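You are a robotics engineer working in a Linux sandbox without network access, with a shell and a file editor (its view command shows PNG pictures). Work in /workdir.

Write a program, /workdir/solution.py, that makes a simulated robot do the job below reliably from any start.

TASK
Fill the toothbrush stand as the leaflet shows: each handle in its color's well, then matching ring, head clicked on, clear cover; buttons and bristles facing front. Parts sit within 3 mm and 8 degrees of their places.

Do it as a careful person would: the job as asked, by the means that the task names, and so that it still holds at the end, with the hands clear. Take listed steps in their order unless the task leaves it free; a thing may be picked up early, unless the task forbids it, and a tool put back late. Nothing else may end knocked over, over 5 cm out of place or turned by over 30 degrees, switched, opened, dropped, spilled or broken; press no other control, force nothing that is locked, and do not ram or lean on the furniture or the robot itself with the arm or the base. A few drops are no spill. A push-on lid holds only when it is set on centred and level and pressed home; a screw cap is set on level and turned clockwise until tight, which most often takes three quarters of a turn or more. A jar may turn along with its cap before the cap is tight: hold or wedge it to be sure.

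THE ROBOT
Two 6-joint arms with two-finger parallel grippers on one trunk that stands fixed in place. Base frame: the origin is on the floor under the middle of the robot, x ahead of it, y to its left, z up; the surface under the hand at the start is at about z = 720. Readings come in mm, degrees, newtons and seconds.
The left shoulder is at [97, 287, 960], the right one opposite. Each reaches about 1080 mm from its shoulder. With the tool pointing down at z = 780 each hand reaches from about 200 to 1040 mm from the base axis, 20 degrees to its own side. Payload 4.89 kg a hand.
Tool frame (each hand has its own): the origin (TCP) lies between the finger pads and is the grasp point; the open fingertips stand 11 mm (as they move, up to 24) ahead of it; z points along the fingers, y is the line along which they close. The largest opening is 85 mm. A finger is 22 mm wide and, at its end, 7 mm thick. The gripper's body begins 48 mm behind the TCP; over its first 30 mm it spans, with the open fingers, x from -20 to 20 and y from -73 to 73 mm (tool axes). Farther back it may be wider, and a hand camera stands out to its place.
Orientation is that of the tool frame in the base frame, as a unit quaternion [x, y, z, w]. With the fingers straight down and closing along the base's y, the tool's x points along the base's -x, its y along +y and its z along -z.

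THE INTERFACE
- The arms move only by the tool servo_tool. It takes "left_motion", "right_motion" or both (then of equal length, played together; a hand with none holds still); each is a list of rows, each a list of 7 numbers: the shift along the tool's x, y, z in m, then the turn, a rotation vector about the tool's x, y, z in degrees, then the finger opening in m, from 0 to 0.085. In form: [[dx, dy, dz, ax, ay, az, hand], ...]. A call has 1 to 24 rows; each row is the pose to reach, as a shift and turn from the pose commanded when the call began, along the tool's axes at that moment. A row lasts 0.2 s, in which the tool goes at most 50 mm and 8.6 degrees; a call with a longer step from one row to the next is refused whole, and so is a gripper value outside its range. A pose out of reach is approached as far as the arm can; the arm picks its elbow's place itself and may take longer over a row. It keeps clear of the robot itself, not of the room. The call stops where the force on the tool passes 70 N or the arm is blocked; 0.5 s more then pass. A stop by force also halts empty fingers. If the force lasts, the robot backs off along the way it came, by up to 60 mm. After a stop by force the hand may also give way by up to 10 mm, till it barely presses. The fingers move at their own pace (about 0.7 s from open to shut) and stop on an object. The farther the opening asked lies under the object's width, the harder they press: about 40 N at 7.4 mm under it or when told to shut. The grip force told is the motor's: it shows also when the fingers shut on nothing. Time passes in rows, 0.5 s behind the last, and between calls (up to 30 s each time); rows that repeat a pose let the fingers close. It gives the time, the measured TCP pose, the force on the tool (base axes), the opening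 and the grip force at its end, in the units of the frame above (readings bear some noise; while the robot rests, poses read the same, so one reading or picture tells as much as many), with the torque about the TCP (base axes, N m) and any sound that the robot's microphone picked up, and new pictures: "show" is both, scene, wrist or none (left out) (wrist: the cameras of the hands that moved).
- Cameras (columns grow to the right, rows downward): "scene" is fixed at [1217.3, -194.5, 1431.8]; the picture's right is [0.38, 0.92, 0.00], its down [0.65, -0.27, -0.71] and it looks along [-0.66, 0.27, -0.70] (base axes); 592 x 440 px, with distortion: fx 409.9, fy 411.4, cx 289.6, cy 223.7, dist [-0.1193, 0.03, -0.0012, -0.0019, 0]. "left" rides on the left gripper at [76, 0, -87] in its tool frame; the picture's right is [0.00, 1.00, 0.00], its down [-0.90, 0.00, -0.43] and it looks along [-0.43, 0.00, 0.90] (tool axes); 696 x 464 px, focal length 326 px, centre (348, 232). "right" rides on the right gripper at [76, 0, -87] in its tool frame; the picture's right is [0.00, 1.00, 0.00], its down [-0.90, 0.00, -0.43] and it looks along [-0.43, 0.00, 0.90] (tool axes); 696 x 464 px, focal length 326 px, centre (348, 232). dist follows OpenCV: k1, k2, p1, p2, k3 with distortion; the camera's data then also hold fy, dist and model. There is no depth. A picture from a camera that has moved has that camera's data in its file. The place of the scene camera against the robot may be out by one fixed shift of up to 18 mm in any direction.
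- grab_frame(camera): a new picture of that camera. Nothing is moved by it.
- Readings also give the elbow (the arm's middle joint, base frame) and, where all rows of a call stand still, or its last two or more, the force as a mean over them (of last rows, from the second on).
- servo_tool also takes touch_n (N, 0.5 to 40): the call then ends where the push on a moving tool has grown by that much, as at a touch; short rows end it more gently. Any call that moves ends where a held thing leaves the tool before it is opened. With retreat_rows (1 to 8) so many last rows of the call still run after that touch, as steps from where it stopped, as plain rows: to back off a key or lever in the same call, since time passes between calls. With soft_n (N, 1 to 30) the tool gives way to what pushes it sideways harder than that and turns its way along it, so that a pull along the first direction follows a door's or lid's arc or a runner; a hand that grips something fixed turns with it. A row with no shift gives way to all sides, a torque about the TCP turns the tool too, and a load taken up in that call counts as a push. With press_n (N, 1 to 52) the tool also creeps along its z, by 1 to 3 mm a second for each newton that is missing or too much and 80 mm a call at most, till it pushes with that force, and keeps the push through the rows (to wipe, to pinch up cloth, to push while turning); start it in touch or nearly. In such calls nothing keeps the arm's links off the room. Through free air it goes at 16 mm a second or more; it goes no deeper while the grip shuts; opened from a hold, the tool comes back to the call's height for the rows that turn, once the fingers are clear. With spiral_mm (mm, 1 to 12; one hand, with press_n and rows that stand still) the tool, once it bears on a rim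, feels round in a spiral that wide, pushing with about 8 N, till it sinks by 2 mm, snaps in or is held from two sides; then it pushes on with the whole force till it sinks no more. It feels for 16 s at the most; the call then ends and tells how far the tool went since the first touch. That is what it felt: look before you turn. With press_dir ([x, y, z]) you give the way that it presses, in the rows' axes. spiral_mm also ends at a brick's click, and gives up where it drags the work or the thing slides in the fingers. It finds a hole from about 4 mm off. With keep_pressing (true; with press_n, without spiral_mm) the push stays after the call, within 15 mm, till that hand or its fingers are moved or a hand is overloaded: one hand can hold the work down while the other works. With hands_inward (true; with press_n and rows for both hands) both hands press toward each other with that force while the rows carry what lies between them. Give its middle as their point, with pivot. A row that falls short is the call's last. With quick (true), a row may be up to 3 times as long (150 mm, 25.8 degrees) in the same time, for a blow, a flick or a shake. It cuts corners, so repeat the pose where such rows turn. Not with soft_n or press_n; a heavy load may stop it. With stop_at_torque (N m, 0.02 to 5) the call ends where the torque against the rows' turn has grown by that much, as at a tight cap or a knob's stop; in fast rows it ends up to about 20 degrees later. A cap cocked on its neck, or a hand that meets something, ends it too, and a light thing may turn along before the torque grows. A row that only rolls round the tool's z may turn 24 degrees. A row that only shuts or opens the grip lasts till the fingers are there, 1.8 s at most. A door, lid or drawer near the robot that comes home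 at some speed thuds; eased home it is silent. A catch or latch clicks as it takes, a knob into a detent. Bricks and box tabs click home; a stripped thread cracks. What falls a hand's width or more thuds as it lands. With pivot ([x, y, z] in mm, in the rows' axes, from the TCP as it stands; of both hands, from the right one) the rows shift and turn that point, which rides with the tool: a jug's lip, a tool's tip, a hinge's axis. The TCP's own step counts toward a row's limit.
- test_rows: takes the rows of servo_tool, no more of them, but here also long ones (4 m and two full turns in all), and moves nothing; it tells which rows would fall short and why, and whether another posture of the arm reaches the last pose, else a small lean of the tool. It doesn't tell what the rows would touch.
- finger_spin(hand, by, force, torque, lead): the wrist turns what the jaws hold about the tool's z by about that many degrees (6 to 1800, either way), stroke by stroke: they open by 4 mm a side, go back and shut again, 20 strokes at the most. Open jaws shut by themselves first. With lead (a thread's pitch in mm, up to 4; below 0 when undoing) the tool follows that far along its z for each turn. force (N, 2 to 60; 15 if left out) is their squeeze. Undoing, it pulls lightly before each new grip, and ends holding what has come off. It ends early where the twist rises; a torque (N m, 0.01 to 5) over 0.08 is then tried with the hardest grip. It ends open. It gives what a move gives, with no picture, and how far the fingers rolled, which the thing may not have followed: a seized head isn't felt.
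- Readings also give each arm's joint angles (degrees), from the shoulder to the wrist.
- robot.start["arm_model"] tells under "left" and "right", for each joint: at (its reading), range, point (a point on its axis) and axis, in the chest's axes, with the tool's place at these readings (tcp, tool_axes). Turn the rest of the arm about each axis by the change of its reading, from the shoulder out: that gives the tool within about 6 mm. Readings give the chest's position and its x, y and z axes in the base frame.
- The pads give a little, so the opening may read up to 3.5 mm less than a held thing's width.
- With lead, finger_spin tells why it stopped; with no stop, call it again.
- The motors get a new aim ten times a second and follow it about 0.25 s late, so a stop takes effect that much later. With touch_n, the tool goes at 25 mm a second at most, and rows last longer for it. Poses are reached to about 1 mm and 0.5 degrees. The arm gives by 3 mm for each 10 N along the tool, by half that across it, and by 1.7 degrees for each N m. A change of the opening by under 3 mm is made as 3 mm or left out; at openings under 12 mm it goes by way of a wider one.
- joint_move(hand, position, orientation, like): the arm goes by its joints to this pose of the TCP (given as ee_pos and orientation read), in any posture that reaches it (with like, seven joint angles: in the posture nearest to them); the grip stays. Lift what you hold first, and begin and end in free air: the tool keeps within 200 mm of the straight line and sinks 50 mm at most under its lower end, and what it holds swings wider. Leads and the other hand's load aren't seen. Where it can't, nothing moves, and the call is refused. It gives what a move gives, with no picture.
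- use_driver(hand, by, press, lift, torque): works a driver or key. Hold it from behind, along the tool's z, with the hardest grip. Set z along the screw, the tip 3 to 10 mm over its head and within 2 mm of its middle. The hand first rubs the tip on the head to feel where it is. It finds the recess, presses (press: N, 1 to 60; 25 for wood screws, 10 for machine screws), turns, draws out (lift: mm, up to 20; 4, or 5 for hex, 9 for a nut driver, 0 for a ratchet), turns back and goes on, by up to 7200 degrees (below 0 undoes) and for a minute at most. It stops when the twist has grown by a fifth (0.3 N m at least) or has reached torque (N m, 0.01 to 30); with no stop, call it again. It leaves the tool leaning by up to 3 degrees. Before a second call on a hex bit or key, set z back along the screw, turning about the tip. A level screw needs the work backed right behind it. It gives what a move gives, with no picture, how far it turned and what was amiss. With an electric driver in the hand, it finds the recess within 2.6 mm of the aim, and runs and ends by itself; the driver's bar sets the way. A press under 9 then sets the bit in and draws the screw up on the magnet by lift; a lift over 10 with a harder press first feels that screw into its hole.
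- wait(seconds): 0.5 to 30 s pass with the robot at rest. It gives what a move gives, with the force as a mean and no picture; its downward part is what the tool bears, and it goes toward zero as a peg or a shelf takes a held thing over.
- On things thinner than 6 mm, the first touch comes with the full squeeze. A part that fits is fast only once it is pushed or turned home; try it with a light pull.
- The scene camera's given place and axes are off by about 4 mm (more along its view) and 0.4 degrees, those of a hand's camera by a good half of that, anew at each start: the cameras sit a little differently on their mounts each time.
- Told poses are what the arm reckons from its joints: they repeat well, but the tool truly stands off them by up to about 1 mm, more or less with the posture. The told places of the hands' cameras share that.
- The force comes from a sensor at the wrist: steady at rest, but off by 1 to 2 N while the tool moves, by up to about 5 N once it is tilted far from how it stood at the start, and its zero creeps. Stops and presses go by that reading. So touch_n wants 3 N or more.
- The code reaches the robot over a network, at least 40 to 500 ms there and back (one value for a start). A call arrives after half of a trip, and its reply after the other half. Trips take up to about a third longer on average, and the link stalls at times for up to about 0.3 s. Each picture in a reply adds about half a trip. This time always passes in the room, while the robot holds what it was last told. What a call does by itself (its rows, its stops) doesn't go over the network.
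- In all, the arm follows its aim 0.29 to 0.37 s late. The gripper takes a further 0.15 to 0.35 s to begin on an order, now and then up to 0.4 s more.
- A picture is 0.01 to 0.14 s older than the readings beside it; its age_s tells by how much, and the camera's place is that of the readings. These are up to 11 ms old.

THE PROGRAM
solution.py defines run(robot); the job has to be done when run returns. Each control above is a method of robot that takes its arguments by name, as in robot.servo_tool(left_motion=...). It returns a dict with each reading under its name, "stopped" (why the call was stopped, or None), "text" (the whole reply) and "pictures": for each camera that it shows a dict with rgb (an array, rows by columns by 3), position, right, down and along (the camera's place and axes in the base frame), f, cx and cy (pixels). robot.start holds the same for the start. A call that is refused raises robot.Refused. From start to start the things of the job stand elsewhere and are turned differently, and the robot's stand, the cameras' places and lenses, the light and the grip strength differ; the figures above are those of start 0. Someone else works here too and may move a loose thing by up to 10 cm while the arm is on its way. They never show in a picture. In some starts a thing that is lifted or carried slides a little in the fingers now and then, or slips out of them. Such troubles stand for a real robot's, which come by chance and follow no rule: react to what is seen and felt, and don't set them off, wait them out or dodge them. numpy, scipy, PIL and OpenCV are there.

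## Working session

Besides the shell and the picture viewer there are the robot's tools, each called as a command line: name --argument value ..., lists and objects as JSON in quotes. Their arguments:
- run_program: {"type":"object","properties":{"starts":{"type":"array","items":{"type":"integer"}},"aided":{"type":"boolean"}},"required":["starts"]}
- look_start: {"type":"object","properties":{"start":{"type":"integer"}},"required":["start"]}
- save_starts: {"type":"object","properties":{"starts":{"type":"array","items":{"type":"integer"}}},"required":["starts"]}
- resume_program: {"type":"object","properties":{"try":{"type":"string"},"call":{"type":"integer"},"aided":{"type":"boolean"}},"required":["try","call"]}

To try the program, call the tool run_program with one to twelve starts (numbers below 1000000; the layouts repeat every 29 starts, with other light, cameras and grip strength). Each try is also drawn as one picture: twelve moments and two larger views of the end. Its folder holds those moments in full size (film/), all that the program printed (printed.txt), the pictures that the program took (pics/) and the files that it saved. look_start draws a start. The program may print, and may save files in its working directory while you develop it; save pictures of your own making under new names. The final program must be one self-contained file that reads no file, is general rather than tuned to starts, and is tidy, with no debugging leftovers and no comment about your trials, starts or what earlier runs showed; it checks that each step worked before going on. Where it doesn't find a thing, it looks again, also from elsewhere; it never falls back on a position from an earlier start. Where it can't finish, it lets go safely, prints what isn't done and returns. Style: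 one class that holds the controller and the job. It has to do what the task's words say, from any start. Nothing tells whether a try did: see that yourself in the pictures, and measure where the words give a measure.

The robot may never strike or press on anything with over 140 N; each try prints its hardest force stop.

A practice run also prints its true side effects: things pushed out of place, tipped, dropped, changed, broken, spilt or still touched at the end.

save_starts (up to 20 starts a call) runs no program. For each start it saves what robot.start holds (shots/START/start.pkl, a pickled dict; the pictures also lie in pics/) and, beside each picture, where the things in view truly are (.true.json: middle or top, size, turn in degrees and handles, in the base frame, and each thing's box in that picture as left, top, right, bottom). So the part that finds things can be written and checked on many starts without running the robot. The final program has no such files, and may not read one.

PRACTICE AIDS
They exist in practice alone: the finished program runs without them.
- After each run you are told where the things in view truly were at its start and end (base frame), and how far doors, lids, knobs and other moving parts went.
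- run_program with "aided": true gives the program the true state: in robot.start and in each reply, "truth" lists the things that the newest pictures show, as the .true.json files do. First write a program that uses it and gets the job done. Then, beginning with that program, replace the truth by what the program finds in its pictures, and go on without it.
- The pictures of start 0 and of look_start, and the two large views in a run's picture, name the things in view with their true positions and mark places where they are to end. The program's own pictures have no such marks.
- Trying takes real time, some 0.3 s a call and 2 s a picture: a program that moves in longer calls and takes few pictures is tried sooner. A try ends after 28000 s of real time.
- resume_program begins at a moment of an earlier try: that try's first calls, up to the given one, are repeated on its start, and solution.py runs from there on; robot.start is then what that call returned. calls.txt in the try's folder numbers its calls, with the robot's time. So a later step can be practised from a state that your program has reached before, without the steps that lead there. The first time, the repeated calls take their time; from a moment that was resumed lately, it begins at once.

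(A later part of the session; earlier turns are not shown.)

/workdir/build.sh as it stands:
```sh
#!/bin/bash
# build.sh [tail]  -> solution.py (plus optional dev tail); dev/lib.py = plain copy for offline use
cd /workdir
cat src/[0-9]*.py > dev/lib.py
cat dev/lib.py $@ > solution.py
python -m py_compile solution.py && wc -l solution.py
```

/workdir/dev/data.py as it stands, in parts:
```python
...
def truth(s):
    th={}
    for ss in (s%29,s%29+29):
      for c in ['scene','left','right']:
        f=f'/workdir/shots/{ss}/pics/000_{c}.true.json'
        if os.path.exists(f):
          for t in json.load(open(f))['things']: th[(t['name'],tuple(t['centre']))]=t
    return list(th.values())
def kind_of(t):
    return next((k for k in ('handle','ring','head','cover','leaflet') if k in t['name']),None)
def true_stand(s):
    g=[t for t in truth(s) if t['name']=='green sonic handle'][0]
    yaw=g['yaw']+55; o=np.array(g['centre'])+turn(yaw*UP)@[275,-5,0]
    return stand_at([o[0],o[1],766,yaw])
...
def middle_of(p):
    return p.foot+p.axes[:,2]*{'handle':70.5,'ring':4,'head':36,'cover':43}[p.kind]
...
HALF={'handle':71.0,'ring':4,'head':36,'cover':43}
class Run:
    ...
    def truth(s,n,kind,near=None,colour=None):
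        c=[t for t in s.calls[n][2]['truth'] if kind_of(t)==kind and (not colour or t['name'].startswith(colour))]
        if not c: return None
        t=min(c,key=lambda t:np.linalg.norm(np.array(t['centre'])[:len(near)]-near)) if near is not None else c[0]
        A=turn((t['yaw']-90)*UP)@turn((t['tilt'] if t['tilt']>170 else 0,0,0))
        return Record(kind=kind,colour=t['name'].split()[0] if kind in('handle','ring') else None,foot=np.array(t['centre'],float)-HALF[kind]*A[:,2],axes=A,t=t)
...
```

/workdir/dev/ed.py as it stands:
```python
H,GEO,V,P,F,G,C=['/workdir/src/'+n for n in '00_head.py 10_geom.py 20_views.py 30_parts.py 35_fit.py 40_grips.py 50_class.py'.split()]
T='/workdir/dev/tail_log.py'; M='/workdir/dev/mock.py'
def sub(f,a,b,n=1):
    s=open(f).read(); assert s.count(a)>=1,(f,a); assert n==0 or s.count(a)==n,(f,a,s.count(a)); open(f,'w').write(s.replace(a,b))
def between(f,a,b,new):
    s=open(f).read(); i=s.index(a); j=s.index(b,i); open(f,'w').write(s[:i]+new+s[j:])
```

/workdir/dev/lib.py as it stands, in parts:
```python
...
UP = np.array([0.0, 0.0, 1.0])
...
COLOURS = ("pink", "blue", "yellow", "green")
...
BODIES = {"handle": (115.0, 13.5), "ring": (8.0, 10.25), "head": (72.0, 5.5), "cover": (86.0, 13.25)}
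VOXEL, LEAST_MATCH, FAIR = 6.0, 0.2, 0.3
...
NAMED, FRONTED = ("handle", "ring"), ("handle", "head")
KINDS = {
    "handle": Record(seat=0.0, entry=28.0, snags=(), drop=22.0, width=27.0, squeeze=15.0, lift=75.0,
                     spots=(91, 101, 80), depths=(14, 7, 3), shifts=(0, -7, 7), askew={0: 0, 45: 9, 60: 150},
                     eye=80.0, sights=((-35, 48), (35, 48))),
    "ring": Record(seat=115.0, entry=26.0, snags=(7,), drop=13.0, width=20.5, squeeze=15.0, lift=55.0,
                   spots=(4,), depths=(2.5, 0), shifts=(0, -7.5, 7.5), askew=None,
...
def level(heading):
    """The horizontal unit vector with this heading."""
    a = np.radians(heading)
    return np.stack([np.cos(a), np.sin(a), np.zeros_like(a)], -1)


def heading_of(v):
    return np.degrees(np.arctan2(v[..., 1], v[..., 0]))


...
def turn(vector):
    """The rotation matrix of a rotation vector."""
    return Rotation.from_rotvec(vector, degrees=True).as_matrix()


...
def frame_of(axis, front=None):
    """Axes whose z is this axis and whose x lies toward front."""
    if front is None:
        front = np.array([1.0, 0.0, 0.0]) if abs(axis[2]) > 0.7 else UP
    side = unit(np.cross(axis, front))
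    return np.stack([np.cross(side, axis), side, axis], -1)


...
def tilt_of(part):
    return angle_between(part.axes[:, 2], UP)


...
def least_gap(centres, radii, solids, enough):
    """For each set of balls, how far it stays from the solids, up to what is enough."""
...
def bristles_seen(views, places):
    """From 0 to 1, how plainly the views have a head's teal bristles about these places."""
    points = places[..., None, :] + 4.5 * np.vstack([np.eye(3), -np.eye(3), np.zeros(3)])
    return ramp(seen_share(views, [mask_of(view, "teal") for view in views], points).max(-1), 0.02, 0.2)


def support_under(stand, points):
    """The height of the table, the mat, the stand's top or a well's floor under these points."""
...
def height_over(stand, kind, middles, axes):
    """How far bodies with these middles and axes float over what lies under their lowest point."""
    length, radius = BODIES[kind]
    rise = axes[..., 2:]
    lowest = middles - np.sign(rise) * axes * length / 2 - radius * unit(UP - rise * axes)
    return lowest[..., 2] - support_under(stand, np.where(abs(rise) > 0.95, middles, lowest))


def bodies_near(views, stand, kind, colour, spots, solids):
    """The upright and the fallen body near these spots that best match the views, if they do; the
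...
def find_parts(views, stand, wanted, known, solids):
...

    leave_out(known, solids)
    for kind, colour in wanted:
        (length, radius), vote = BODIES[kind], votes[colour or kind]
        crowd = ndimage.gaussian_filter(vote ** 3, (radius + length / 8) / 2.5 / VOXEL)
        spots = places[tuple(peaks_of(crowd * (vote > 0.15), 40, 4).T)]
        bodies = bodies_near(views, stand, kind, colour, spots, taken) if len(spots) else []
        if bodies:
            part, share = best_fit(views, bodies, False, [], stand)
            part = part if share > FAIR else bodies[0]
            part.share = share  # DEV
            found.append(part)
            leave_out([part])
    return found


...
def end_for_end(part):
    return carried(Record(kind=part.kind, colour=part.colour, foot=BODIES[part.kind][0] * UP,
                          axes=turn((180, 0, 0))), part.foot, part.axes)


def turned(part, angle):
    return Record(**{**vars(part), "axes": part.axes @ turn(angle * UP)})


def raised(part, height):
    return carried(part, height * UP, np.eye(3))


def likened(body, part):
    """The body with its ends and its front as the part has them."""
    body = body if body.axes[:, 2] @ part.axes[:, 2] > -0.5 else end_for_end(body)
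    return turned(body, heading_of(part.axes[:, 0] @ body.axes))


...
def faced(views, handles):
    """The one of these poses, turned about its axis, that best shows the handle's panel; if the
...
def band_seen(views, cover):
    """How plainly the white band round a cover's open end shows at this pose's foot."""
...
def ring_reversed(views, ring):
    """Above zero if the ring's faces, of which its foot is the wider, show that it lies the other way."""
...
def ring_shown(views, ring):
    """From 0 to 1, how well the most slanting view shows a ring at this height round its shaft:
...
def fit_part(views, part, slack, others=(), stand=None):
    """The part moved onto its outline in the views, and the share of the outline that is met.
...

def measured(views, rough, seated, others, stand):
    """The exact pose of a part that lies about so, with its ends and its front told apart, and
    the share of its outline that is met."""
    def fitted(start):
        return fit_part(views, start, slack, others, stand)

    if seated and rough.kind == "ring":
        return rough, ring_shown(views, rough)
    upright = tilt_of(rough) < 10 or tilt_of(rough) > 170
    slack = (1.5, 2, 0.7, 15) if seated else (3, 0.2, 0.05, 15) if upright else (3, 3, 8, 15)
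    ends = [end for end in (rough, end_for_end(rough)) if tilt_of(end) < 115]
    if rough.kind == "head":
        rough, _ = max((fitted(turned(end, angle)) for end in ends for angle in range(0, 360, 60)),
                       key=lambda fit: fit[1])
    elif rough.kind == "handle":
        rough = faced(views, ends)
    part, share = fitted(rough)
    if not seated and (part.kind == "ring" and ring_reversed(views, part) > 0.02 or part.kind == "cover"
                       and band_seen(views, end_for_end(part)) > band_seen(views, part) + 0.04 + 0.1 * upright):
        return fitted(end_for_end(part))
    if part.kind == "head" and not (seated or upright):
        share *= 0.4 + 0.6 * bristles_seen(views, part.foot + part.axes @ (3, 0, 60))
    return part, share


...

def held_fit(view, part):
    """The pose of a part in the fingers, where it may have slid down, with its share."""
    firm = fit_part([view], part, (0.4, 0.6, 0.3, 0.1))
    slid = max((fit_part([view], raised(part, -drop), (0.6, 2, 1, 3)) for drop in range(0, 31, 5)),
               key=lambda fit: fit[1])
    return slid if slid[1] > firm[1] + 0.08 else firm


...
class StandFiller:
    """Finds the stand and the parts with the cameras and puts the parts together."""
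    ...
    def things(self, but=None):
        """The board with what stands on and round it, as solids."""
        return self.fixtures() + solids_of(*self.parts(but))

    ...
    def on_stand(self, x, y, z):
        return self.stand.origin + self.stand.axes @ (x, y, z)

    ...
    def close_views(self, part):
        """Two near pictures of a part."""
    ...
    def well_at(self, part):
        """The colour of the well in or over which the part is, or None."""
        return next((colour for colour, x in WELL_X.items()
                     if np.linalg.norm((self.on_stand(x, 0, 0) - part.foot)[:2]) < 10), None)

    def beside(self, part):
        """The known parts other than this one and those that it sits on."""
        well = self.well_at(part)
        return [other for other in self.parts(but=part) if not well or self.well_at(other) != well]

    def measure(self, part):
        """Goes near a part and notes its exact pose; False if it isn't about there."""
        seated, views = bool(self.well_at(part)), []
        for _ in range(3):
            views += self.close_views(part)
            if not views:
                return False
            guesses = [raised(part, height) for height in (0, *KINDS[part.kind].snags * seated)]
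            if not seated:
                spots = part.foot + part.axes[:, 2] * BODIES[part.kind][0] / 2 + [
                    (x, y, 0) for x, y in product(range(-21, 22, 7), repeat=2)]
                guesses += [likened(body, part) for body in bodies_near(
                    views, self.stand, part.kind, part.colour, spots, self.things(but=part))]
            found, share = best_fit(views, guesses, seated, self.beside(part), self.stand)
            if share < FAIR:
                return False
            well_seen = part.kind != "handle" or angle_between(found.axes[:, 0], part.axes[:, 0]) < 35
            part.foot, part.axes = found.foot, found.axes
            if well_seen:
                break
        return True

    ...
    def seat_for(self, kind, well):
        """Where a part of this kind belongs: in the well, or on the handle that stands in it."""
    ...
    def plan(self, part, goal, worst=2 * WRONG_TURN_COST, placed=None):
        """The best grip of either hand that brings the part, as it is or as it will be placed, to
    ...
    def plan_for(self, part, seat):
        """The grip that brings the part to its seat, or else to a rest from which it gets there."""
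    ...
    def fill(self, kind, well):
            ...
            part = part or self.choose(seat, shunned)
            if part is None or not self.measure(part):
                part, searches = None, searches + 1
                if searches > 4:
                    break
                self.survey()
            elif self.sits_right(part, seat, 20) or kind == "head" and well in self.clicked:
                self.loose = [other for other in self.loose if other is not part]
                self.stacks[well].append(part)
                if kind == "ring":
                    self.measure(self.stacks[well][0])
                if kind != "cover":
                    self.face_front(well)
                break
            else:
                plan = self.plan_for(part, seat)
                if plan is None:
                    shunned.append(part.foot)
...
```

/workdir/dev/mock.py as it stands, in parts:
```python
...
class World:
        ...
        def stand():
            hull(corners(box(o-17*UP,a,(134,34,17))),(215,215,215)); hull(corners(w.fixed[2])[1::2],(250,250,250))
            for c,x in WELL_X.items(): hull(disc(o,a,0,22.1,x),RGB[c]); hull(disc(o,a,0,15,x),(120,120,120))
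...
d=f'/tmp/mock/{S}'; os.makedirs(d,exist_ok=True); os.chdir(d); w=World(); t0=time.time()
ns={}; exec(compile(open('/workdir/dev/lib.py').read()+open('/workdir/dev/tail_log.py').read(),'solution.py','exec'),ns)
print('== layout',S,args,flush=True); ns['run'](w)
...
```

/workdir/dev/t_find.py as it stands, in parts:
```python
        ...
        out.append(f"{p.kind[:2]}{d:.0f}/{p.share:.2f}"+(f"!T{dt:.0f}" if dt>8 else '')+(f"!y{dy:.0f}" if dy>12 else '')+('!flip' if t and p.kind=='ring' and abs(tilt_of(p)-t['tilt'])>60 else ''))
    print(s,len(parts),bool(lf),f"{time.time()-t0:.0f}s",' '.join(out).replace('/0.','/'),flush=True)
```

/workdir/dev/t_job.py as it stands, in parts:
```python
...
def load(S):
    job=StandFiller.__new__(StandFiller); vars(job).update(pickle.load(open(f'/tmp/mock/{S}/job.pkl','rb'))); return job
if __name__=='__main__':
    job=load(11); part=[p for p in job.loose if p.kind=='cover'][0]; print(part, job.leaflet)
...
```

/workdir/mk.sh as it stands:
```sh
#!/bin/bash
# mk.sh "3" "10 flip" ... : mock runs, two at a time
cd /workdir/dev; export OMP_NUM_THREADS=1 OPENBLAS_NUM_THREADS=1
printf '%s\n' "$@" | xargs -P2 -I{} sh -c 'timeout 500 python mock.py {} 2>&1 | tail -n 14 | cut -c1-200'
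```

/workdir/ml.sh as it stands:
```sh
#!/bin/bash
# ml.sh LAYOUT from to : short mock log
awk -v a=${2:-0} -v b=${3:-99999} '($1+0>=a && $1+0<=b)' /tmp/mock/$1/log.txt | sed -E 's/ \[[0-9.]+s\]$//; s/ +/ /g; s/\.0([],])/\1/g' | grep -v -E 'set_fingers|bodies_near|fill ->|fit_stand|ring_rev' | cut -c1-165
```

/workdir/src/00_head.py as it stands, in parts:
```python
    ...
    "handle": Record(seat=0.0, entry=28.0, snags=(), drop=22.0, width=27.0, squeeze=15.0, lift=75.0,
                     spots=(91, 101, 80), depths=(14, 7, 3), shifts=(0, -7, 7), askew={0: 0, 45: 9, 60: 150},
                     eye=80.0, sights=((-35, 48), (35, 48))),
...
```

```bash
cd /workdir/dev && cat > /tmp/e.py <<'EOF'
import sys; sys.path.insert(0,'/workdir/dev')
from ed import *
between(F,'def measured(','def held_fit(','''def measured(views, rough, play, others, stand):
    """The exact pose of a part that lies about so, with its ends and its front told apart, and
    the share of its outline that is met.

    For a part at its well, play tells how far it may be off in height; for a loose one it is zero.
    """
    def fitted(start):
        return fit_part(views, start, slack, others, stand)

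    if play and rough.kind == "ring":
        return rough, ring_shown(views, rough)
    upright = tilt_of(rough) < 10 or tilt_of(rough) > 170
    slack = (1.5, play, 0.7, 15) if play else (3, 0.2, 0.05, 15) if upright else (3, 3, 8, 15)
    ends = [end for end in (rough, end_for_end(rough)) if tilt_of(end) < 115]
    if rough.kind == "head":
        rough, _ = max((fitted(turned(end, angle)) for end in ends for angle in range(0, 360, 60)),
                       key=lambda fit: fit[1])
    elif rough.kind == "handle":
        rough = faced(views, ends)
    part, share = fitted(rough)
    if not play and (part.kind == "ring" and ring_reversed(views, part) > 0.02 or part.kind == "cover"
                     and band_seen(views, end_for_end(part)) > band_seen(views, part) + 0.04 + 0.1 * upright):
        return fitted(end_for_end(part))
    if part.kind == "head" and not (play or upright):
        share *= 0.4 + 0.6 * bristles_seen(views, part.foot + part.axes @ (3, 0, 60))
    return part, share


def best_fit(views, guesses, play, others, stand):
    """The best of the poses measured from these guesses, with its share; an upright one is favoured."""
    favour = 0.25 if guesses[0].kind == "ring" else 0.05
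    return max((measured(views, guess, play, others, stand) for guess in guesses),
               key=lambda fit: fit[1] + favour * (abs(fit[0].axes[2, 2]) > 0.9999))


''')
sub(P,"best_fit(views, bodies, False, [], stand)","best_fit(views, bodies, 0, [], stand)")
between(C,'    def measure(self, part):','            if share < FAIR:\n                return False\n            well_seen','''    def measure(self, part):
        """Goes near a part and notes its exact pose; False if it isn't about there."""
        views = []
        for _ in range(3):
            views += self.close_views(part)
            if not views:
                return False
            if not any(part is other for other in self.loose):
                play, guesses = 0.05, [part]
            elif self.well_at(part):
                play, guesses = 2, [raised(part, height) for height in (0, *KINDS[part.kind].snags)]
            else:
                spots = part.foot + part.axes[:, 2] * BODIES[part.kind][0] / 2 + [
                    (x, y, 0) for x, y in product(range(-21, 22, 7), repeat=2)]
                bodies = bodies_near(views, self.stand, part.kind, part.colour, spots, self.things(but=part))
                play, guesses = 0, [part] + [likened(body, part) for body in bodies]
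            found, share = best_fit(views, guesses, play, self.beside(part), self.stand)
''')
sub(C,'''                self.stacks[well].append(part)
''','''                self.stacks[well].append(raised(part, seat.foot[2] - part.foot[2]))
''')
EOF
python /tmp/e.py; cd ..; ./build.sh dev/tail_log.py; cat dev/tail_drop.py; sed -n 1,148p dev/mock.py
```

```text
1813 solution.py


_DROPS, _COUNT, _put = {("handle", 2), ("ring", 3), ("head", 2), ("cover", 2)}, {}, StandFiller.put


def _dropping(self, goal, true=True):
    _COUNT[goal.kind] = _COUNT.get(goal.kind, 0) + 1
    if (goal.kind, _COUNT[goal.kind]) in _DROPS:
        position, axes = self.tool_for(goal)
        here, frame = self.pose()
        spot = 0.7 * here + 0.3 * position
        spot[2] = here[2] + 25
        self.travel(spot, frame)
        _say("DROPPING thud")
        self.set_fingers(60)
        self.set_fingers(KINDS[goal.kind].squeeze)
    return _put(self, goal, true)


StandFiller.put = _dropping
"""Kinematic stand-in with flat-shaded pictures: python mock.py LAYOUT [slip=N,N] [slide=N] [move=N] [seed=N] [pics]"""
import sys,os
from data import *
args=dict(a.split('=') if '=' in a else (a,1) for a in sys.argv[2:]); S=int(sys.argv[1])
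rng=np.random.default_rng(int(args.get('seed',0)))
ints=lambda k:[int(x) for x in str(args.get(k,'')).split(',') if x]
RGB=dict(pink=(230,110,160),blue=(60,100,220),yellow=(225,200,60),green=(70,170,90))
LEAF={11:(23,152,7),0:(-56,143,2),3:(-62,154,-15),5:(-80,150,-2),10:(8,173,5),12:(-46,170,8),14:(28,135,-1),18:(87,145,-3),19:(64,155,-3),20:(-35,122,1),21:(-32,149,-7),25:(-86,154,10),26:(-51,149,15)}
class Refused(Exception): pass
class World:
    Refused=Refused
    def __init__(w):
        w.stand=true_stand(S); w.parts=[]; w.fixed=board_solids(w.stand); w.notes=set(); w.takes=0; w.calls=0; w.shots=0
        for t in truth(S):
            k=kind_of(t)
            if k not in BODIES or any(p.kind==k and np.linalg.norm(middle_of(p)-t['centre'])<6 for p in w.parts): continue
            c=np.array(t['centre'],float); A=turn((t['yaw']-90)*UP)
            if t['tilt']>3:
                h=t['yaw']+(-90. if 'flip' in args else 90.)
                if k=='ring' and t['tilt']<170:
                    near=min(w.fixed[3:],key=lambda s:np.linalg.norm((s.middle-c)[:2])); d=c-near.middle
                    h=heading_of(d) if np.linalg.norm(d[:2])<30 else heading_of(-w.stand.axes[:,1])
                A=frame_of(level(h)*np.sin(np.radians(t['tilt']))+UP*np.cos(np.radians(t['tilt'])))
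            w.parts.append(Record(kind=k,colour=t['name'].split()[0] if k in NAMED else None,foot=c-HALF[k]*A[:,2],axes=A))
        for c in set(COLOURS)-{p.colour for p in w.parts if p.kind=='ring'}:
            w.parts.append(Record(kind='ring',colour=c,foot=w.stand.origin+w.stand.axes@(-100,-170,MAT),axes=np.eye(3)))
        while sum(p.kind=='cover' for p in w.parts)<4:
            w.parts.append(Record(kind='cover',colour=None,foot=w.stand.origin+w.stand.axes@(-330,-76-30*len(w.parts)%90,TABLE+13.25),axes=frame_of(-w.stand.axes[:,0])))
        lx,ly,lh=LEAF.get(S%29,(0,165,0.)); a=w.stand.axes@np.column_stack([level(lh),.5*level(lh+90.)+.866*UP]); a=np.column_stack([a,np.cross(*a.T)])
        w.leaflet=box(w.stand.origin+w.stand.axes@(lx,ly,TABLE)+a[:,1]*152,a,(210,152,1))
        s=pickle.load(open(f'/workdir/shots/{S}/start.pkl','rb')); w.t=0
        w.h={n:Record(name=n,p=np.array(s[n+'_ee_pos'],float),A=Rotation.from_quat(s[n+'_orientation']).as_matrix(),w=85.,F=0.,held=None,rel=None,inward=INWARD[n],base=np.add(s['chest position'],s['arm_model'][n]['point'][0])) for n in ('left','right')}
        w.start=s
    def note(w,t):
        if t not in w.notes: w.notes.add(t); print(f'  [{w.calls}]',t,flush=True)
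    def reply(w,**k):
        r=dict(t=w.t,stopped=None,pictures={},**{})
        for n,h in w.h.items(): r.update({n+'_ee_pos':h.p.round(1).tolist(),n+'_orientation':Rotation.from_matrix(h.A).as_quat().tolist(),n+'_grip_width':h.w,n+'_contact_force':[0,0,h.F],n+'_finger_force':0})
        r['truth']=[dict(name=f'{p.colour or ""} {p.kind}',centre=middle_of(p).round(1),yaw=round(wrap(heading_of(p.axes[:,0])+90)),tilt=round(tilt_of(p))) for p in w.parts]
        w.calls+=1
        if w.calls>int(args.get('stop',1500)): raise RuntimeError('stop')
        return {**r,**k}
    def well(w,p,r=3):
        for c,x in WELL_X.items():
            o=w.stand.origin+w.stand.axes@(x,0,WELL_FLOOR)
            if np.linalg.norm((o-p.foot)[:2])<r and tilt_of(p)<15: return o
    def floor_gap(w,p):
        o=w.well(p,3.5 if p.kind=='ring' else 2.2)
        if o is not None: return p.foot[2]-o[2]-KINDS[p.kind].seat-(12 if p.kind=='head' and not hasattr(p,'home') else 0)
        o=w.well(p,12)
        if o is not None: return p.foot[2]-o[2]-dict(handle=28,ring=123,head=141,cover=123)[p.kind]
        return float(height_over(w.stand,p.kind,p.foot+p.axes[:,2]*BODIES[p.kind][0]/2,p.axes[:,2]))
    def place(w,h):
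        if h.held: q=carried(h.rel,h.p,h.A); h.held.foot,h.held.axes=q.foot,q.axes
    def fall(w,p):
        L,R=BODIES[p.kind]
        for k in range(200):
            m=p.foot*(1,1,0)+rng.normal(size=3)*(30+k,30+k,0); ax=level(rng.uniform(0,360)) if p.kind!='ring' else UP*rng.choice([-1,1])
            m[2]=0; m[2]=-height_over(w.stand,p.kind,m,ax)+(1.3 if p.kind=='head' else 0)
            pts=m+np.linspace(-L/2,L/2+26*(p.kind=='handle'),7)[:,None]*ax
            if least_gap(pts[:,None],np.array([R+3.]),w.fixed[2:]+[w.leaflet]+solids_of(*[q for q in w.parts if q is not p]),5).min()>0 and np.ptp(support_under(w.stand,pts))==0: break
        p.foot,p.axes=m-ax*L/2,frame_of(ax)@turn((rng.uniform(0,360) if p.kind!='head' else rng.choice([0,90,-90]))*UP)
        w.note(f'{p.kind} lies at {m.round()} heading {heading_of(ax):.0f} front up {p.axes[2,0]:.1f}')
    def servo_tool(w,left_motion=None,right_motion=None,touch_n=None,press_n=None,spiral_mm=None,press_dir=None):
        h=w.h['left' if left_motion else 'right']; rows=np.array(left_motion or right_motion); assert 1<=len(rows)<=24
        prev=np.zeros(7)
        for r in rows:
            if np.linalg.norm(r[:3]-prev[:3])>.05 or np.linalg.norm(turn_between(turn(prev[3:6]),turn(r[3:6])))>8.6: raise Refused('step')
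            prev=r
        p0,A0,out=h.p.copy(),h.A.copy(),{}; w.t+=.2*len(rows)+.7; op=rows[0,6]*1000
        if h.held and op>h.w+2:
            p,h.held=h.held,None; g=w.floor_gap(p); o=w.well(p,5); h.F=0
            if g>10: w.note(f'DROP {p.kind} {g:.0f}'); w.fall(p)
            else:
                if 'twist' in args and p.kind in FRONTED and rng.uniform()<.5: p.axes=p.axes@turn(rng.normal()*8*UP)
                if o is not None: p.foot=np.r_[o[:2],p.foot[2]]; p.axes=frame_of(UP,p.axes[:,0]); g=w.floor_gap(p)
                p.foot=p.foot-g*UP
        if not h.held:
            h.w=op
            for p in w.parts:
                if op<KINDS[p.kind].width:
                    pts=(p.foot+np.linspace(1,BODIES[p.kind][0]-1,30)[:,None]*p.axes[:,2]-h.p)@h.A
                    ins=(abs(pts[:,0])<11)&(abs(pts[:,1])<12)&(pts[:,2]>-10)&(pts[:,2]<fingertip(KINDS[p.kind].width)+3)
                    if ins.any():
                        h.held=p; h.w=KINDS[p.kind].width; h.rel=carried(p,-h.p@h.A,h.A.T); h.rel.foot[1]-=pts[ins,1].mean(); w.takes+=1; h.gone=0
        if spiral_mm and h.held:
            o=w.well(h.held,spiral_mm); w.note(f'spiral {w.calls}')
            if o is not None: h.p[:2]+=(o-h.held.foot)[:2]; w.place(h); h.p[2]-=w.floor_gap(h.held); w.place(h); h.F=8
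            return w.reply()
        for k,(a,b) in enumerate(zip(np.vstack([np.zeros(7),rows]),rows)):
            n=int(np.linalg.norm(b[:3]-a[:3])*1000/(0.5 if touch_n else 12))+1
            for s in np.arange(1,n+1)/n:
                r=a+(b-a)*s; last=h.p; h.p,h.A=p0+A0@r[:3]*1000,A0@turn(r[3:6]); w.place(h)
                if h.held:
                    h.gone+=np.linalg.norm(h.p-last)
                    if w.takes in ints('slip') and h.gone>130: w.note(f'slip {w.takes}'); p,h.held=h.held,None; w.fall(p); h.w=op; return w.reply(stopped='left the tool')
                    if w.takes in ints('slide') and h.gone>130>h.gone-np.linalg.norm(h.p-last):
                        h.rel.foot=h.rel.foot+(rng.normal(size=3)*(2,0,2) if h.held.kind=='ring' else -20*UP@h.A); h.rel.axes=turn((0,rng.normal()*1,0))@h.rel.axes@turn(rng.normal()*6*UP); w.note(f'slide {w.takes}')
                    g=w.floor_gap(h.held) if h.gone>10 else 1
                else:
                    tips=h.p+np.array(list(product((-11,11),(-h.w/2,h.w/2),[fingertip(h.w)])))@h.A.T
                    g=(tips[:,2]-np.where(support_under(w.stand,tips)==w.stand.origin[2]+WELL_FLOOR,w.stand.origin[2],support_under(w.stand,tips))).min()
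                if g<-.05 and h.p[2]<last[2]:
                    h.p=h.p-g*UP; w.place(h)
                    if touch_n: h.F=1.; return w.reply(stopped='touch')
                    h.F-=g*3.3
                    if h.held and h.held.kind=='head' and h.F>22 and not hasattr(h.held,'home') and w.well(h.held) is not None:
                        h.held.home=1; h.p=h.p-12*UP; w.place(h); return w.reply(heard='snap')
                    if h.F>70: w.note('FORCE STOP'); h.F=0; return w.reply(stopped='force')
                    if abs(rows[:,:3]).max()<.01: return w.reply()
                elif h.p[2]>last[2]+.01:
                    d=min(h.F/3.3,h.p[2]-last[2]); h.F-=3.3*d; h.p=h.p-d*UP; w.place(h)
                    if d>0 and abs(rows[:,:3]).max()<.03: return w.reply()
            j=arm_joints(h.base,h.inward,h.p[None],h.A[None])
            if not in_range(j)[0]: w.note(f'out of range {h.name} {j[0].round(-1)}')
            if h.held and h.gone>40:
                pts=h.held.foot+np.linspace(4,BODIES[h.held.kind][0]-4,8)[:,None]*h.held.axes[:,2]
                for q in w.parts:
                    if q is not h.held and w.well(h.held,8) is None and least_gap(pts[:,None],np.array([BODIES[h.held.kind][1]]),solids_of(q),3).min()<-1: w.note(f'HELD HITS {q.kind} {q.foot.round()}')
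            balls=hand_balls(h.w); c=(h.p+balls[:,:3]@h.A.T)[None]
            for q in w.parts+[None]:
                if q is not h.held or q is None:
                    gap=least_gap(c,balls[:,3],solids_of(q) if q else w.fixed[3:]+[w.leaflet],3)[0]
                    if gap<-0.5: w.note(f'HAND HITS {q and q.kind} {q and q.foot.round()} {gap:.0f}')
        return w.reply()
    def grab_frame(w,camera):
        h=w.h[camera]; w.shots+=1
        if w.shots in ints('move'):
            p=min((p for p in w.parts if w.well(p) is None and p is not h.held),key=lambda p:np.linalg.norm((p.foot-h.p)[:2])); keep=p.axes; w.fall(p)
            p.axes=keep; p.foot=p.foot-w.floor_gap(p)*UP
        A=h.A@Rotation.from_matrix(CAMAX).as_matrix(); pos=h.p+h.A@CAMERA_PLACE
        v=Record(position=pos,axes=A,focal=np.array([652.,652]),centre=np.array([695.5,463.5]),dist=None); img=np.full((928,1392,3),(170,125,90),np.uint8)
        def hull(pts,col,alpha=1):
            pts=np.asarray(pts); d=(pts-pos)@A[:,2]
            if d.max()<15: return
            if d.min()<15:
                f,b=pts[d>=15],pts[d<15]; s=((d[d>=15][:,None]-15)/(d[d>=15][:,None]-d[d<15][None]))[...,None]; pts=np.vstack([f,(f[:,None]+s*(b[None]-f[:,None])).reshape(-1,3)])
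            px=np.int32(cv2.convexHull(np.float32(project(v,pts)))*8)
            if alpha==1: cv2.fillConvexPoly(img,px,col,shift=3)
            else: o=img.copy(); cv2.fillConvexPoly(o,px,col,shift=3); img[:]=cv2.addWeighted(o,alpha,img,1-alpha,0)
        C=level(np.arange(0,360,10.)); disc=lambda o,a,z,r,x=0:o+(r*C+(x,0,z))@a.T
        tube=lambda o,a,z0,z1,r:np.vstack([disc(o,a,z0,r),disc(o,a,z1,r)])
        corners=lambda b:b.middle+(np.array(list(product((-1,1),repeat=3)))*b.half)@b.axes.T
        hull(corners(w.fixed[1])[1::2],(90,90,90)); hull(corners(w.leaflet),(215,210,205)); o,a=w.stand.origin,w.stand.axes
        jobs=[]
        def stand():
            hull(corners(box(o-17*UP,a,(134,34,17))),(215,215,215)); hull(corners(w.fixed[2])[1::2],(250,250,250))
            for c,x in WELL_X.items(): hull(disc(o,a,0,22.1,x),RGB[c]); hull(disc(o,a,0,15,x),(120,120,120))
```

```bash
cd /workdir && (./mk.sh $(seq 0 28) "0 slip=2,6" "3 slide=1,2" "1 move=22" "10 twist" "4 slip=1,11,15" "7 slip=3,12" > /tmp/reg.txt 2>&1; echo done >> /tmp/reg.txt) ; grep -v -E "HAND HITS handle .* -[123]$|== layout" /tmp/reg.txt
```

```text
Still running in the background as job /tmp/bash_jobs.1000/45da93ecacd8 (pid 8469).
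```

```bash
sleep 420; grep -v -E "HAND HITS handle .* -[123]$|== layout" /tmp/reg.txt
```

```text
== 0 OK calls 460 shots 125 takes 16 t 764 real 36
== 1 OK calls 496 shots 131 takes 17 t 855 real 47
== 3 OK calls 475 shots 127 takes 17 t 795 real 36
== 2 OK calls 506 shots 133 takes 18 t 863 real 52
== 4 OK calls 460 shots 123 takes 16 t 768 real 44
== 5 OK calls 518 shots 137 takes 18 t 897 real 68
== 6 OK calls 472 shots 128 takes 17 t 794 real 50
== 7 OK calls 479 shots 129 takes 17 t 802 real 70
== 8 OK calls 477 shots 127 takes 16 t 816 real 68
== 9 OK calls 474 shots 127 takes 16 t 807 real 64
== 11 OK calls 481 shots 127 takes 16 t 846 real 72
== 10 OK calls 527 shots 139 takes 18 t 932 real 117
== 12 OK calls 474 shots 127 takes 16 t 800 real 57
  [125] out of range left [-10.  70.  10.  10. 100. 150.]
== 13 OK calls 473 shots 127 takes 16 t 817 real 61
== 14 OK calls 463 shots 123 takes 16 t 775 real 59
== 15 OK calls 476 shots 127 takes 16 t 811 real 62
== 16 OK calls 474 shots 127 takes 16 t 810 real 57
== 17 OK calls 471 shots 127 takes 17 t 769 real 51
  [122] out of range left [-10.  70.  10.  10. 100. 150.]
== 19 OK calls 470 shots 125 takes 16 t 796 real 58
== 18 OK calls 510 shots 133 takes 17 t 893 real 66
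== 20 OK calls 475 shots 127 takes 16 t 817 real 54
== 21 OK calls 479 shots 127 takes 16 t 821 real 54
== 22 OK calls 474 shots 127 takes 16 t 824 real 56
== 23 OK calls 473 shots 127 takes 17 t 782 real 53
== 24 OK calls 473 shots 127 takes 16 t 814 real 57
== 25 OK calls 478 shots 128 takes 17 t 806 real 62
== 26 OK calls 483 shots 127 takes 16 t 847 real 57
== 27 OK calls 463 shots 125 takes 16 t 778 real 51
== 28 OK calls 491 shots 131 takes 16 t 866 real 59
  [76] slide 1
  [100] slide 2
== 3 OK calls 481 shots 129 takes 17 t 808 real 53
  [71] handle lies at [1037.  219.  734.] heading -30 front up -0.6
== 1 OK calls 529 shots 143 takes 17 t 927 real 82
  [96] slip 2
  [96] handle lies at [254.  58. 734.] heading 52 front up -0.3
  [197] slip 6
  [197] handle lies at [229.  85. 734.] heading -108 front up -0.4
== 0 OK calls 568 shots 153 takes 20 t 978 real 283
== 10 OK calls 627 shots 162 takes 25 t 1095 real 110
  [76] slip 1
  [76] handle lies at [936. 114. 734.] heading 53 front up 0.5
  [499] slip 11
  [499] cover lies at [500.  51. 733.] heading -162 front up -0.2
Not done: the handle at the pink well.
Not done: the ring at the pink well.
Not done: the head at the pink well.
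Not done: the cover at the pink well.
== 4 ['handle [901.  68. 734.] T90', 'ring [ 508. -231.  732.] T0', 'cover [ 409. -147.  732.] T0', 'head [ 590. -137.  732.] T0'] calls 590 shots 177 takes 14 t 1074 real 164
  [117] slip 3
  [117] handle lies at [1040.  364.  734.] heading -137 front up -0.4
  [352] slip 12
  [352] head lies at [663. 104. 739.] heading 154 front up 0.0
== 7 OK calls 611 shots 165 takes 22 t 1052 real 259
done
```

```bash
cd /workdir && ./ml.sh 4 70 260 | grep -v -E "^ +<|fit_part" | head -50; python - <<'EOF'
import sys; sys.path.insert(0,'/workdir/dev')
from data import *
st=true_stand(4); print((np.array([936,114,734.])-st.origin)@st.axes, heading_of(st.axes[:,0]))
EOF
```

```text
 77 ! left the tool None at [820.5, -23.5, 925.6] F[0, 0, 0]
 77 travel ([587. -38.32 892.39]) -> False
 77 put () -> False
 77 set_aside () -> False
 96 survey () -> None
 101 best_fit ((v99 v101)) -> (<pink handle 943.7,124.3,733.6 y52.6 T90.0@53> 0.86) TRUE [943.7 124.3 733.5] y53 T90 d[-0. 0. 0.1] 
 101 plan_for () -> None
 120 survey () -> None
 138 survey () -> None
 155 survey () -> None
 175 survey () -> None
 175 > fill (handle blue) t=362
 180 best_fit ((v177 v180)) -> (<blue handle 479.9,-31.8,802.5 y39.8 T0.0@0> 0.80) TRUE [480. -32. 802.5] y40 T0 d[-0.1 0.2 0. ] 
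 180 plan_for () -> <plan right c5 pos[ 0. 0. 101.45] tilt0 cam-0 trueTrue to blue>
 192 held_fit () -> (<blue handle 649,-37.3,861.9 y0.0 T0.1@-74> 0.80) TRUE [649. -37. 861.5] y0 T0 d[ 0. -0.3 0.4]
 192 aim () -> None nominal <blue handle 649,-37,861.6 y-0.0 T0.0@-75> TRUE [649. -37. 861.5] y0 T0 d[0. 0. 0.1] goal [649.01 -37.03 738.04]
 194 ! touch None at [649, -36.7, 839.4] F[0, 0, 1]
 194 lower () -> None h=0.2 at [649. -36.7 839.4] F[0. 0. 1.] grip 27.0 0.0
 200 best_fit ((v198 v200)) -> (<blue handle 649,-36.8,808.5 y0.1 T0.2@-88> 0.67) TRUE [649. -37. 808.5] y0 T0 d[0. 0.2 0. ] 
 200 face_front () -> None
 200 > fill (handle yellow) t=404
 204 best_fit ((v202 v204)) -> (<yellow handle 955,-32,802.5 y59.1 T0.0@-160> 0.79) TRUE [955. -32. 802.5] y60 T0 d[0. 0. 0.] 
 204 plan_for () -> <plan right c49 pos[-6.36 0. 99.29] tilt38 cam-0 trueTrue to yellow>
 214 held_fit () -> (<yellow handle 711,-37,861.5 y-0.0 T0.0@82> 0.98) TRUE [711. -37. 861.5] y1 T0 d[0. 0. 0.]
 214 aim () -> None nominal <yellow handle 711,-37,861.5 y-0.0 T0.0@-88> TRUE [711. -37. 861.5] y1 T0 d[-0. -0. 0.] goal [711.02 -36.98 738.04]
 216 ! touch None at [711, -30.7, 837.3] F[0, 0, 1]
 216 lower () -> None h=-0.0 at [711. -30.7 837.3] F[0. 0. 1.] grip 27.0 0.0
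 222 best_fit ((v220 v222)) -> (<yellow handle 711,-36.9,808.6 y0.9 T0.1@-84> 0.69) TRUE [711. -37. 808.5] y1 T0 d[-0. 0.1 0.1] 
 222 face_front () -> None
 222 > fill (handle green) t=438
 226 best_fit ((v224 v226)) -> (<green handle 405.1,-32,802.6 y-55.0 T0.0@-150> 0.78) TRUE [405. -32. 802.5] y-55 T0 d[0.1 0. 0.1] 
 226 plan_for () -> <plan right c11 pos[ 0. 0. 101.45] tilt0 cam-45 trueTrue to green>
 236 held_fit () -> (<green handle 773,-37.1,861.5 y-0.0 T0.1@56> 0.66) TRUE [773. -37.1 861.5] y0 T0 d[-0. 0. -0.]
 236 aim () -> None nominal <green handle 773,-37,861.5 y-0.0 T0.0@-128> TRUE [773. -37.1 861.5] y0 T0 d[ 0. 0.1 -0. ] goal [772.98 -37. 738.04]
 238 ! touch None at [772.9, -37, 839.6] F[0, 0, 1]
 238 lower () -> None h=0.0 at [772.9 -37. 839.6] F[0. 0. 1.] grip 27.0 0.0
 244 best_fit ((v242 v244)) -> (<green handle 773,-36.8,808.6 y0.0 T0.1@-79> 0.66) TRUE [773. -37. 808.5] y0 T0 d[0. 0.2 0.1] 
 244 face_front () -> None
 244 > fill (handle pink) t=477
 250 best_fit ((v246 v250)) -> (<pink handle 943.7,124.3,733.5 y52.6 T90.0@53> 0.86) TRUE [943.7 124.3 733.5] y53 T90 d[0. 0. 0.] 
 250 plan_for () -> None
[256. 151. -32.] 0.0
```

```bash
cd /workdir/dev && cat t_job.py | head -30; cat > t_mc.py <<'EOF'
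from data import *
import lib
LEAF={11:(23,152,7),0:(-56,143,2),3:(-62,154,-15),5:(-80,150,-2),10:(8,173,5),12:(-46,170,8),14:(28,135,-1),18:(87,145,-3),19:(64,155,-3),20:(-35,122,1),21:(-32,149,-7),25:(-86,154,10),26:(-51,149,15)}
def job_for(S,kind):
    j=StandFiller.__new__(StandFiller); vars(j).update(pickle.load(open(f'/tmp/mock/{S}/job.pkl','rb')))
    k=list(KINDS).index(kind); j.loose=[]; seated=[]
    for t in truth(S):
        kk=kind_of(t)
        if kk in KINDS and list(KINDS).index(kk)>=k and t['tilt']<3 and not (kk==kind and len(seated)<2 and not seated.append(1)):
            A=turn((t['yaw']-90)*UP); j.loose.append(Record(kind=kk,colour=None,foot=np.array(t['centre'],float)-HALF[kk]*UP,axes=A))
    for i,c in enumerate(COLOURS): j.stacks[c]=j.stacks[c][:k+(i<1)]
    return j
def fall(j,kind,rng):
    L,R=BODIES[kind]
    while True:
        m=j.on_stand(rng.uniform(-350,350),rng.uniform(-230,130),0); ax=level(rng.uniform(0,360))
        m[2]=0; m[2]=-height_over(j.stand,kind,m,ax)+(1.3 if kind=='head' else 0)
        pts=m+np.linspace(-L/2,L/2+26*(kind=='handle'),12)[:,None]*ax
        if least_gap(pts[:,None],np.array([R+1.]),j.things()[2:],5).min()>0 and np.ptp(support_under(j.stand,pts))==0: break
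    return Record(kind=kind,colour='blue' if kind in NAMED else None,foot=m-ax*L/2,axes=frame_of(ax)@turn((rng.uniform(0,360) if kind!='head' else rng.choice([0,90,-90]))*UP))
if __name__=='__main__':
    kind=sys.argv[1]; exec(os.environ.get('X',''))
    for seed in eval(sys.argv[2]):
        rng=np.random.default_rng(seed); S=[0,3,5,10,11,12,14,18,19,20,21,25,26][seed%13]; j=job_for(S,kind); p=fall(j,kind,rng); j.loose.append(p)
        t0=time.time(); plan=j.plan_for(p,j.seat_for(kind,'blue')); m=(middle_of(p)-j.stand.origin)@j.stand.axes
        print(f"{seed}:L{S} ({m[0]:.0f},{m[1]:.0f})@{heading_of(p.axes[:,2]@j.stand.axes):.0f} "+(f"c{plan.cost:.0f}{'S' if plan.goal.well else 'U' if tilt_of(plan.goal)<5 else 'L'}" if plan else 'NONE')+f" {time.time()-t0:.0f}s",end=' | ',flush=True)
EOF
export OMP_NUM_THREADS=1 OPENBLAS_NUM_THREADS=1; (timeout 560 python t_mc.py handle "range(0,30,2)" > /tmp/a.txt 2>&1 &  timeout 560 python t_mc.py handle "range(1,30,2)" > /tmp/b.txt 2>&1; wait); cat /tmp/a.txt /tmp/b.txt
```

```text
from data import *
import lib
def load(S):
    job=StandFiller.__new__(StandFiller); vars(job).update(pickle.load(open(f'/tmp/mock/{S}/job.pkl','rb'))); return job
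if __name__=='__main__':
    job=load(11); part=[p for p in job.loose if p.kind=='cover'][0]; print(part, job.leaflet)
    seat=job.seat_for('cover','green')
    rests=job.rests_for(part); print(len(rests))
    for r in rests:
        f=job.plan(part,r,900)
        s=f and job.plan(part,seat,900,f.goal)
        print(r.foot.round(), r.axes[:,2].round(1), f and (f.hand.name,round(f.cost)), s and round(s.cost))
0:L0 (108,-130)@15 c57L 6s | 2:L5 (327,-196)@75 NONE 20s | 4:L11 (18,97)@172 c181S 2s | 6:L14 (116,-123)@-115 c143S 4s | 8:L19 (84,-140)@48 c259L 38s | 10:L21 (313,78)@122 NONE 11s | 12:L26 (238,-232)@-165 c116S 2s | 14:L3 (-83,-154)@149 c111S 2s | 16:L10 (224,-178)@-9 c49L 10s | 18:L12 (297,86)@-19 NONE 13s | 20:L18 (228,63)@2 c229L 21s | 22:L20 (304,107)@177 NONE 4s | 24:L25 (304,-231)@-116 c96S 1s | 26:L0 (6,-140)@24 c227L 96s | 28:L5 (-334,-201)@119 c118S 3s | 1:L3 (-141,-57)@-7 NONE 51s | 3:L10 (150,-124)@1 c29L 4s | 5:L12 (201,60)@-174 c233U 48s | 7:L18 (-343,53)@-73 c47L 6s | 9:L20 (265,103)@10 NONE 5s | 11:L25 (-326,-189)@-71 c92S 1s | 13:L0 (181,119)@-166 c260L 60s | 15:L5 (340,41)@-56 NONE 11s | 17:L11 (-252,99)@6 c269U 64s | 19:L14 (18,-165)@23 c138U 2s | 21:L19 (58,-118)@65 NONE 51s | 23:L21 (339,-189)@-120 c107S 1s | 25:L26 (290,-229)@-132 c234S 3s | 27:L3 (-346,-146)@106 c76S 1s | 29:L10 (-151,-182)@7 c46L 15s | 
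```

```bash
cd /workdir/dev && export OMP_NUM_THREADS=1 OPENBLAS_NUM_THREADS=1 X="KINDS['handle'].spots=(91,101,80,55,25)"; (timeout 560 python t_mc.py handle "[2,10,18,22]" > /tmp/a.txt 2>&1 &  timeout 560 python t_mc.py handle "[1,9,15,21]" > /tmp/b.txt 2>&1; wait); cat /tmp/a.txt /tmp/b.txt
```

```text
2:L5 (327,-196)@75 c108L 55s | 10:L21 (313,78)@122 NONE 17s | 18:L12 (297,86)@-19 NONE 24s | 22:L20 (304,107)@177 NONE 7s | 1:L3 (-141,-57)@-7 c136U 6s | 9:L20 (265,103)@10 NONE 10s | 15:L5 (340,41)@-56 NONE 20s | 21:L19 (58,-118)@65 c61L 84s | 
```

```bash
cd /workdir/dev && sed -i 's/spots=(91, 101, 80), depths/spots=(91, 101, 80, 55, 25), depths/' ../src/00_head.py && cd .. && ./build.sh dev/tail_log.py && cd dev && export OMP_NUM_THREADS=1 OPENBLAS_NUM_THREADS=1; (timeout 560 python t_mc.py head "range(0,24)" > /tmp/a.txt 2>&1 &  timeout 560 python t_mc.py cover "range(0,24)" > /tmp/b.txt 2>&1; wait); cat /tmp/a.txt; echo; cat /tmp/b.txt
```

```text
1813 solution.py
0:L0 (96,-133)@15 c48L 68s | 1:L3 (-208,-136)@-90 NONE 72s | 2:L5 (-76,-163)@125 c125U 4s | 3:L10 (-290,-145)@-72 c111U 2s | 4:L11 (211,-167)@-46 c12L 45s | 5:L12 (214,61)@-174 c206U 90s | 6:L14 (122,-111)@-115 c52L 121s | 7:L18 (-192,-122)@-46 c111U 2s | 8:L19 (-121,125)@115 c62L 113s | 9:L20 (259,-127)@-143 c127U 2s | 
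0:L0 (96,-133)@15 c125S 1s | 1:L3 (-208,-136)@-90 c67S 1s | 2:L5 (-76,-163)@125 c67S 0s | 3:L10 (-290,-145)@-72 c66S 1s | 4:L11 (211,-167)@-46 c21L 6s | 5:L12 (214,61)@-174 c178S 3s | 6:L14 (122,-111)@-115 c67S 0s | 7:L18 (-346,66)@-73 c92S 1s | 8:L19 (-221,-160)@-67 c66S 0s | 9:L20 (259,-127)@-143 c66S 0s | 10:L21 (320,67)@122 NONE 73s | 11:L25 (-260,-50)@172 c66S 0s | 12:L26 (251,-229)@-165 c67S 0s | 13:L0 (80,-229)@-32 c66S 0s | 14:L3 (260,-173)@11 c43L 3s | 15:L5 (153,-106)@165 c103S 2s | 16:L10 (-74,-130)@-16 c66S 1s | 17:L11 (242,-172)@-159 c67S 0s | 18:L12 (285,90)@-19 NONE 72s | 19:L14 (-308,-118)@-101 c67S 0s | 20:L18 (-281,125)@-110 c67S 0s | 21:L19 (123,-159)@-118 c98S 1s | 22:L20 (-94,-158)@32 c69S 0s | 23:L21 (-209,-152)@-102 c68S 0s | 
```

```bash
cd /workdir && sed -i '/# DEV/d' src/30_parts.py && ./build.sh && grep -n -i -E "dev|debug|open\(|pickle" solution.py; python -m pyflakes solution.py 2>&1 | head; awk 'length>120' solution.py | wc -l
```

```text
1679 solution.py
python3.13: No module named pyflakes
0
```

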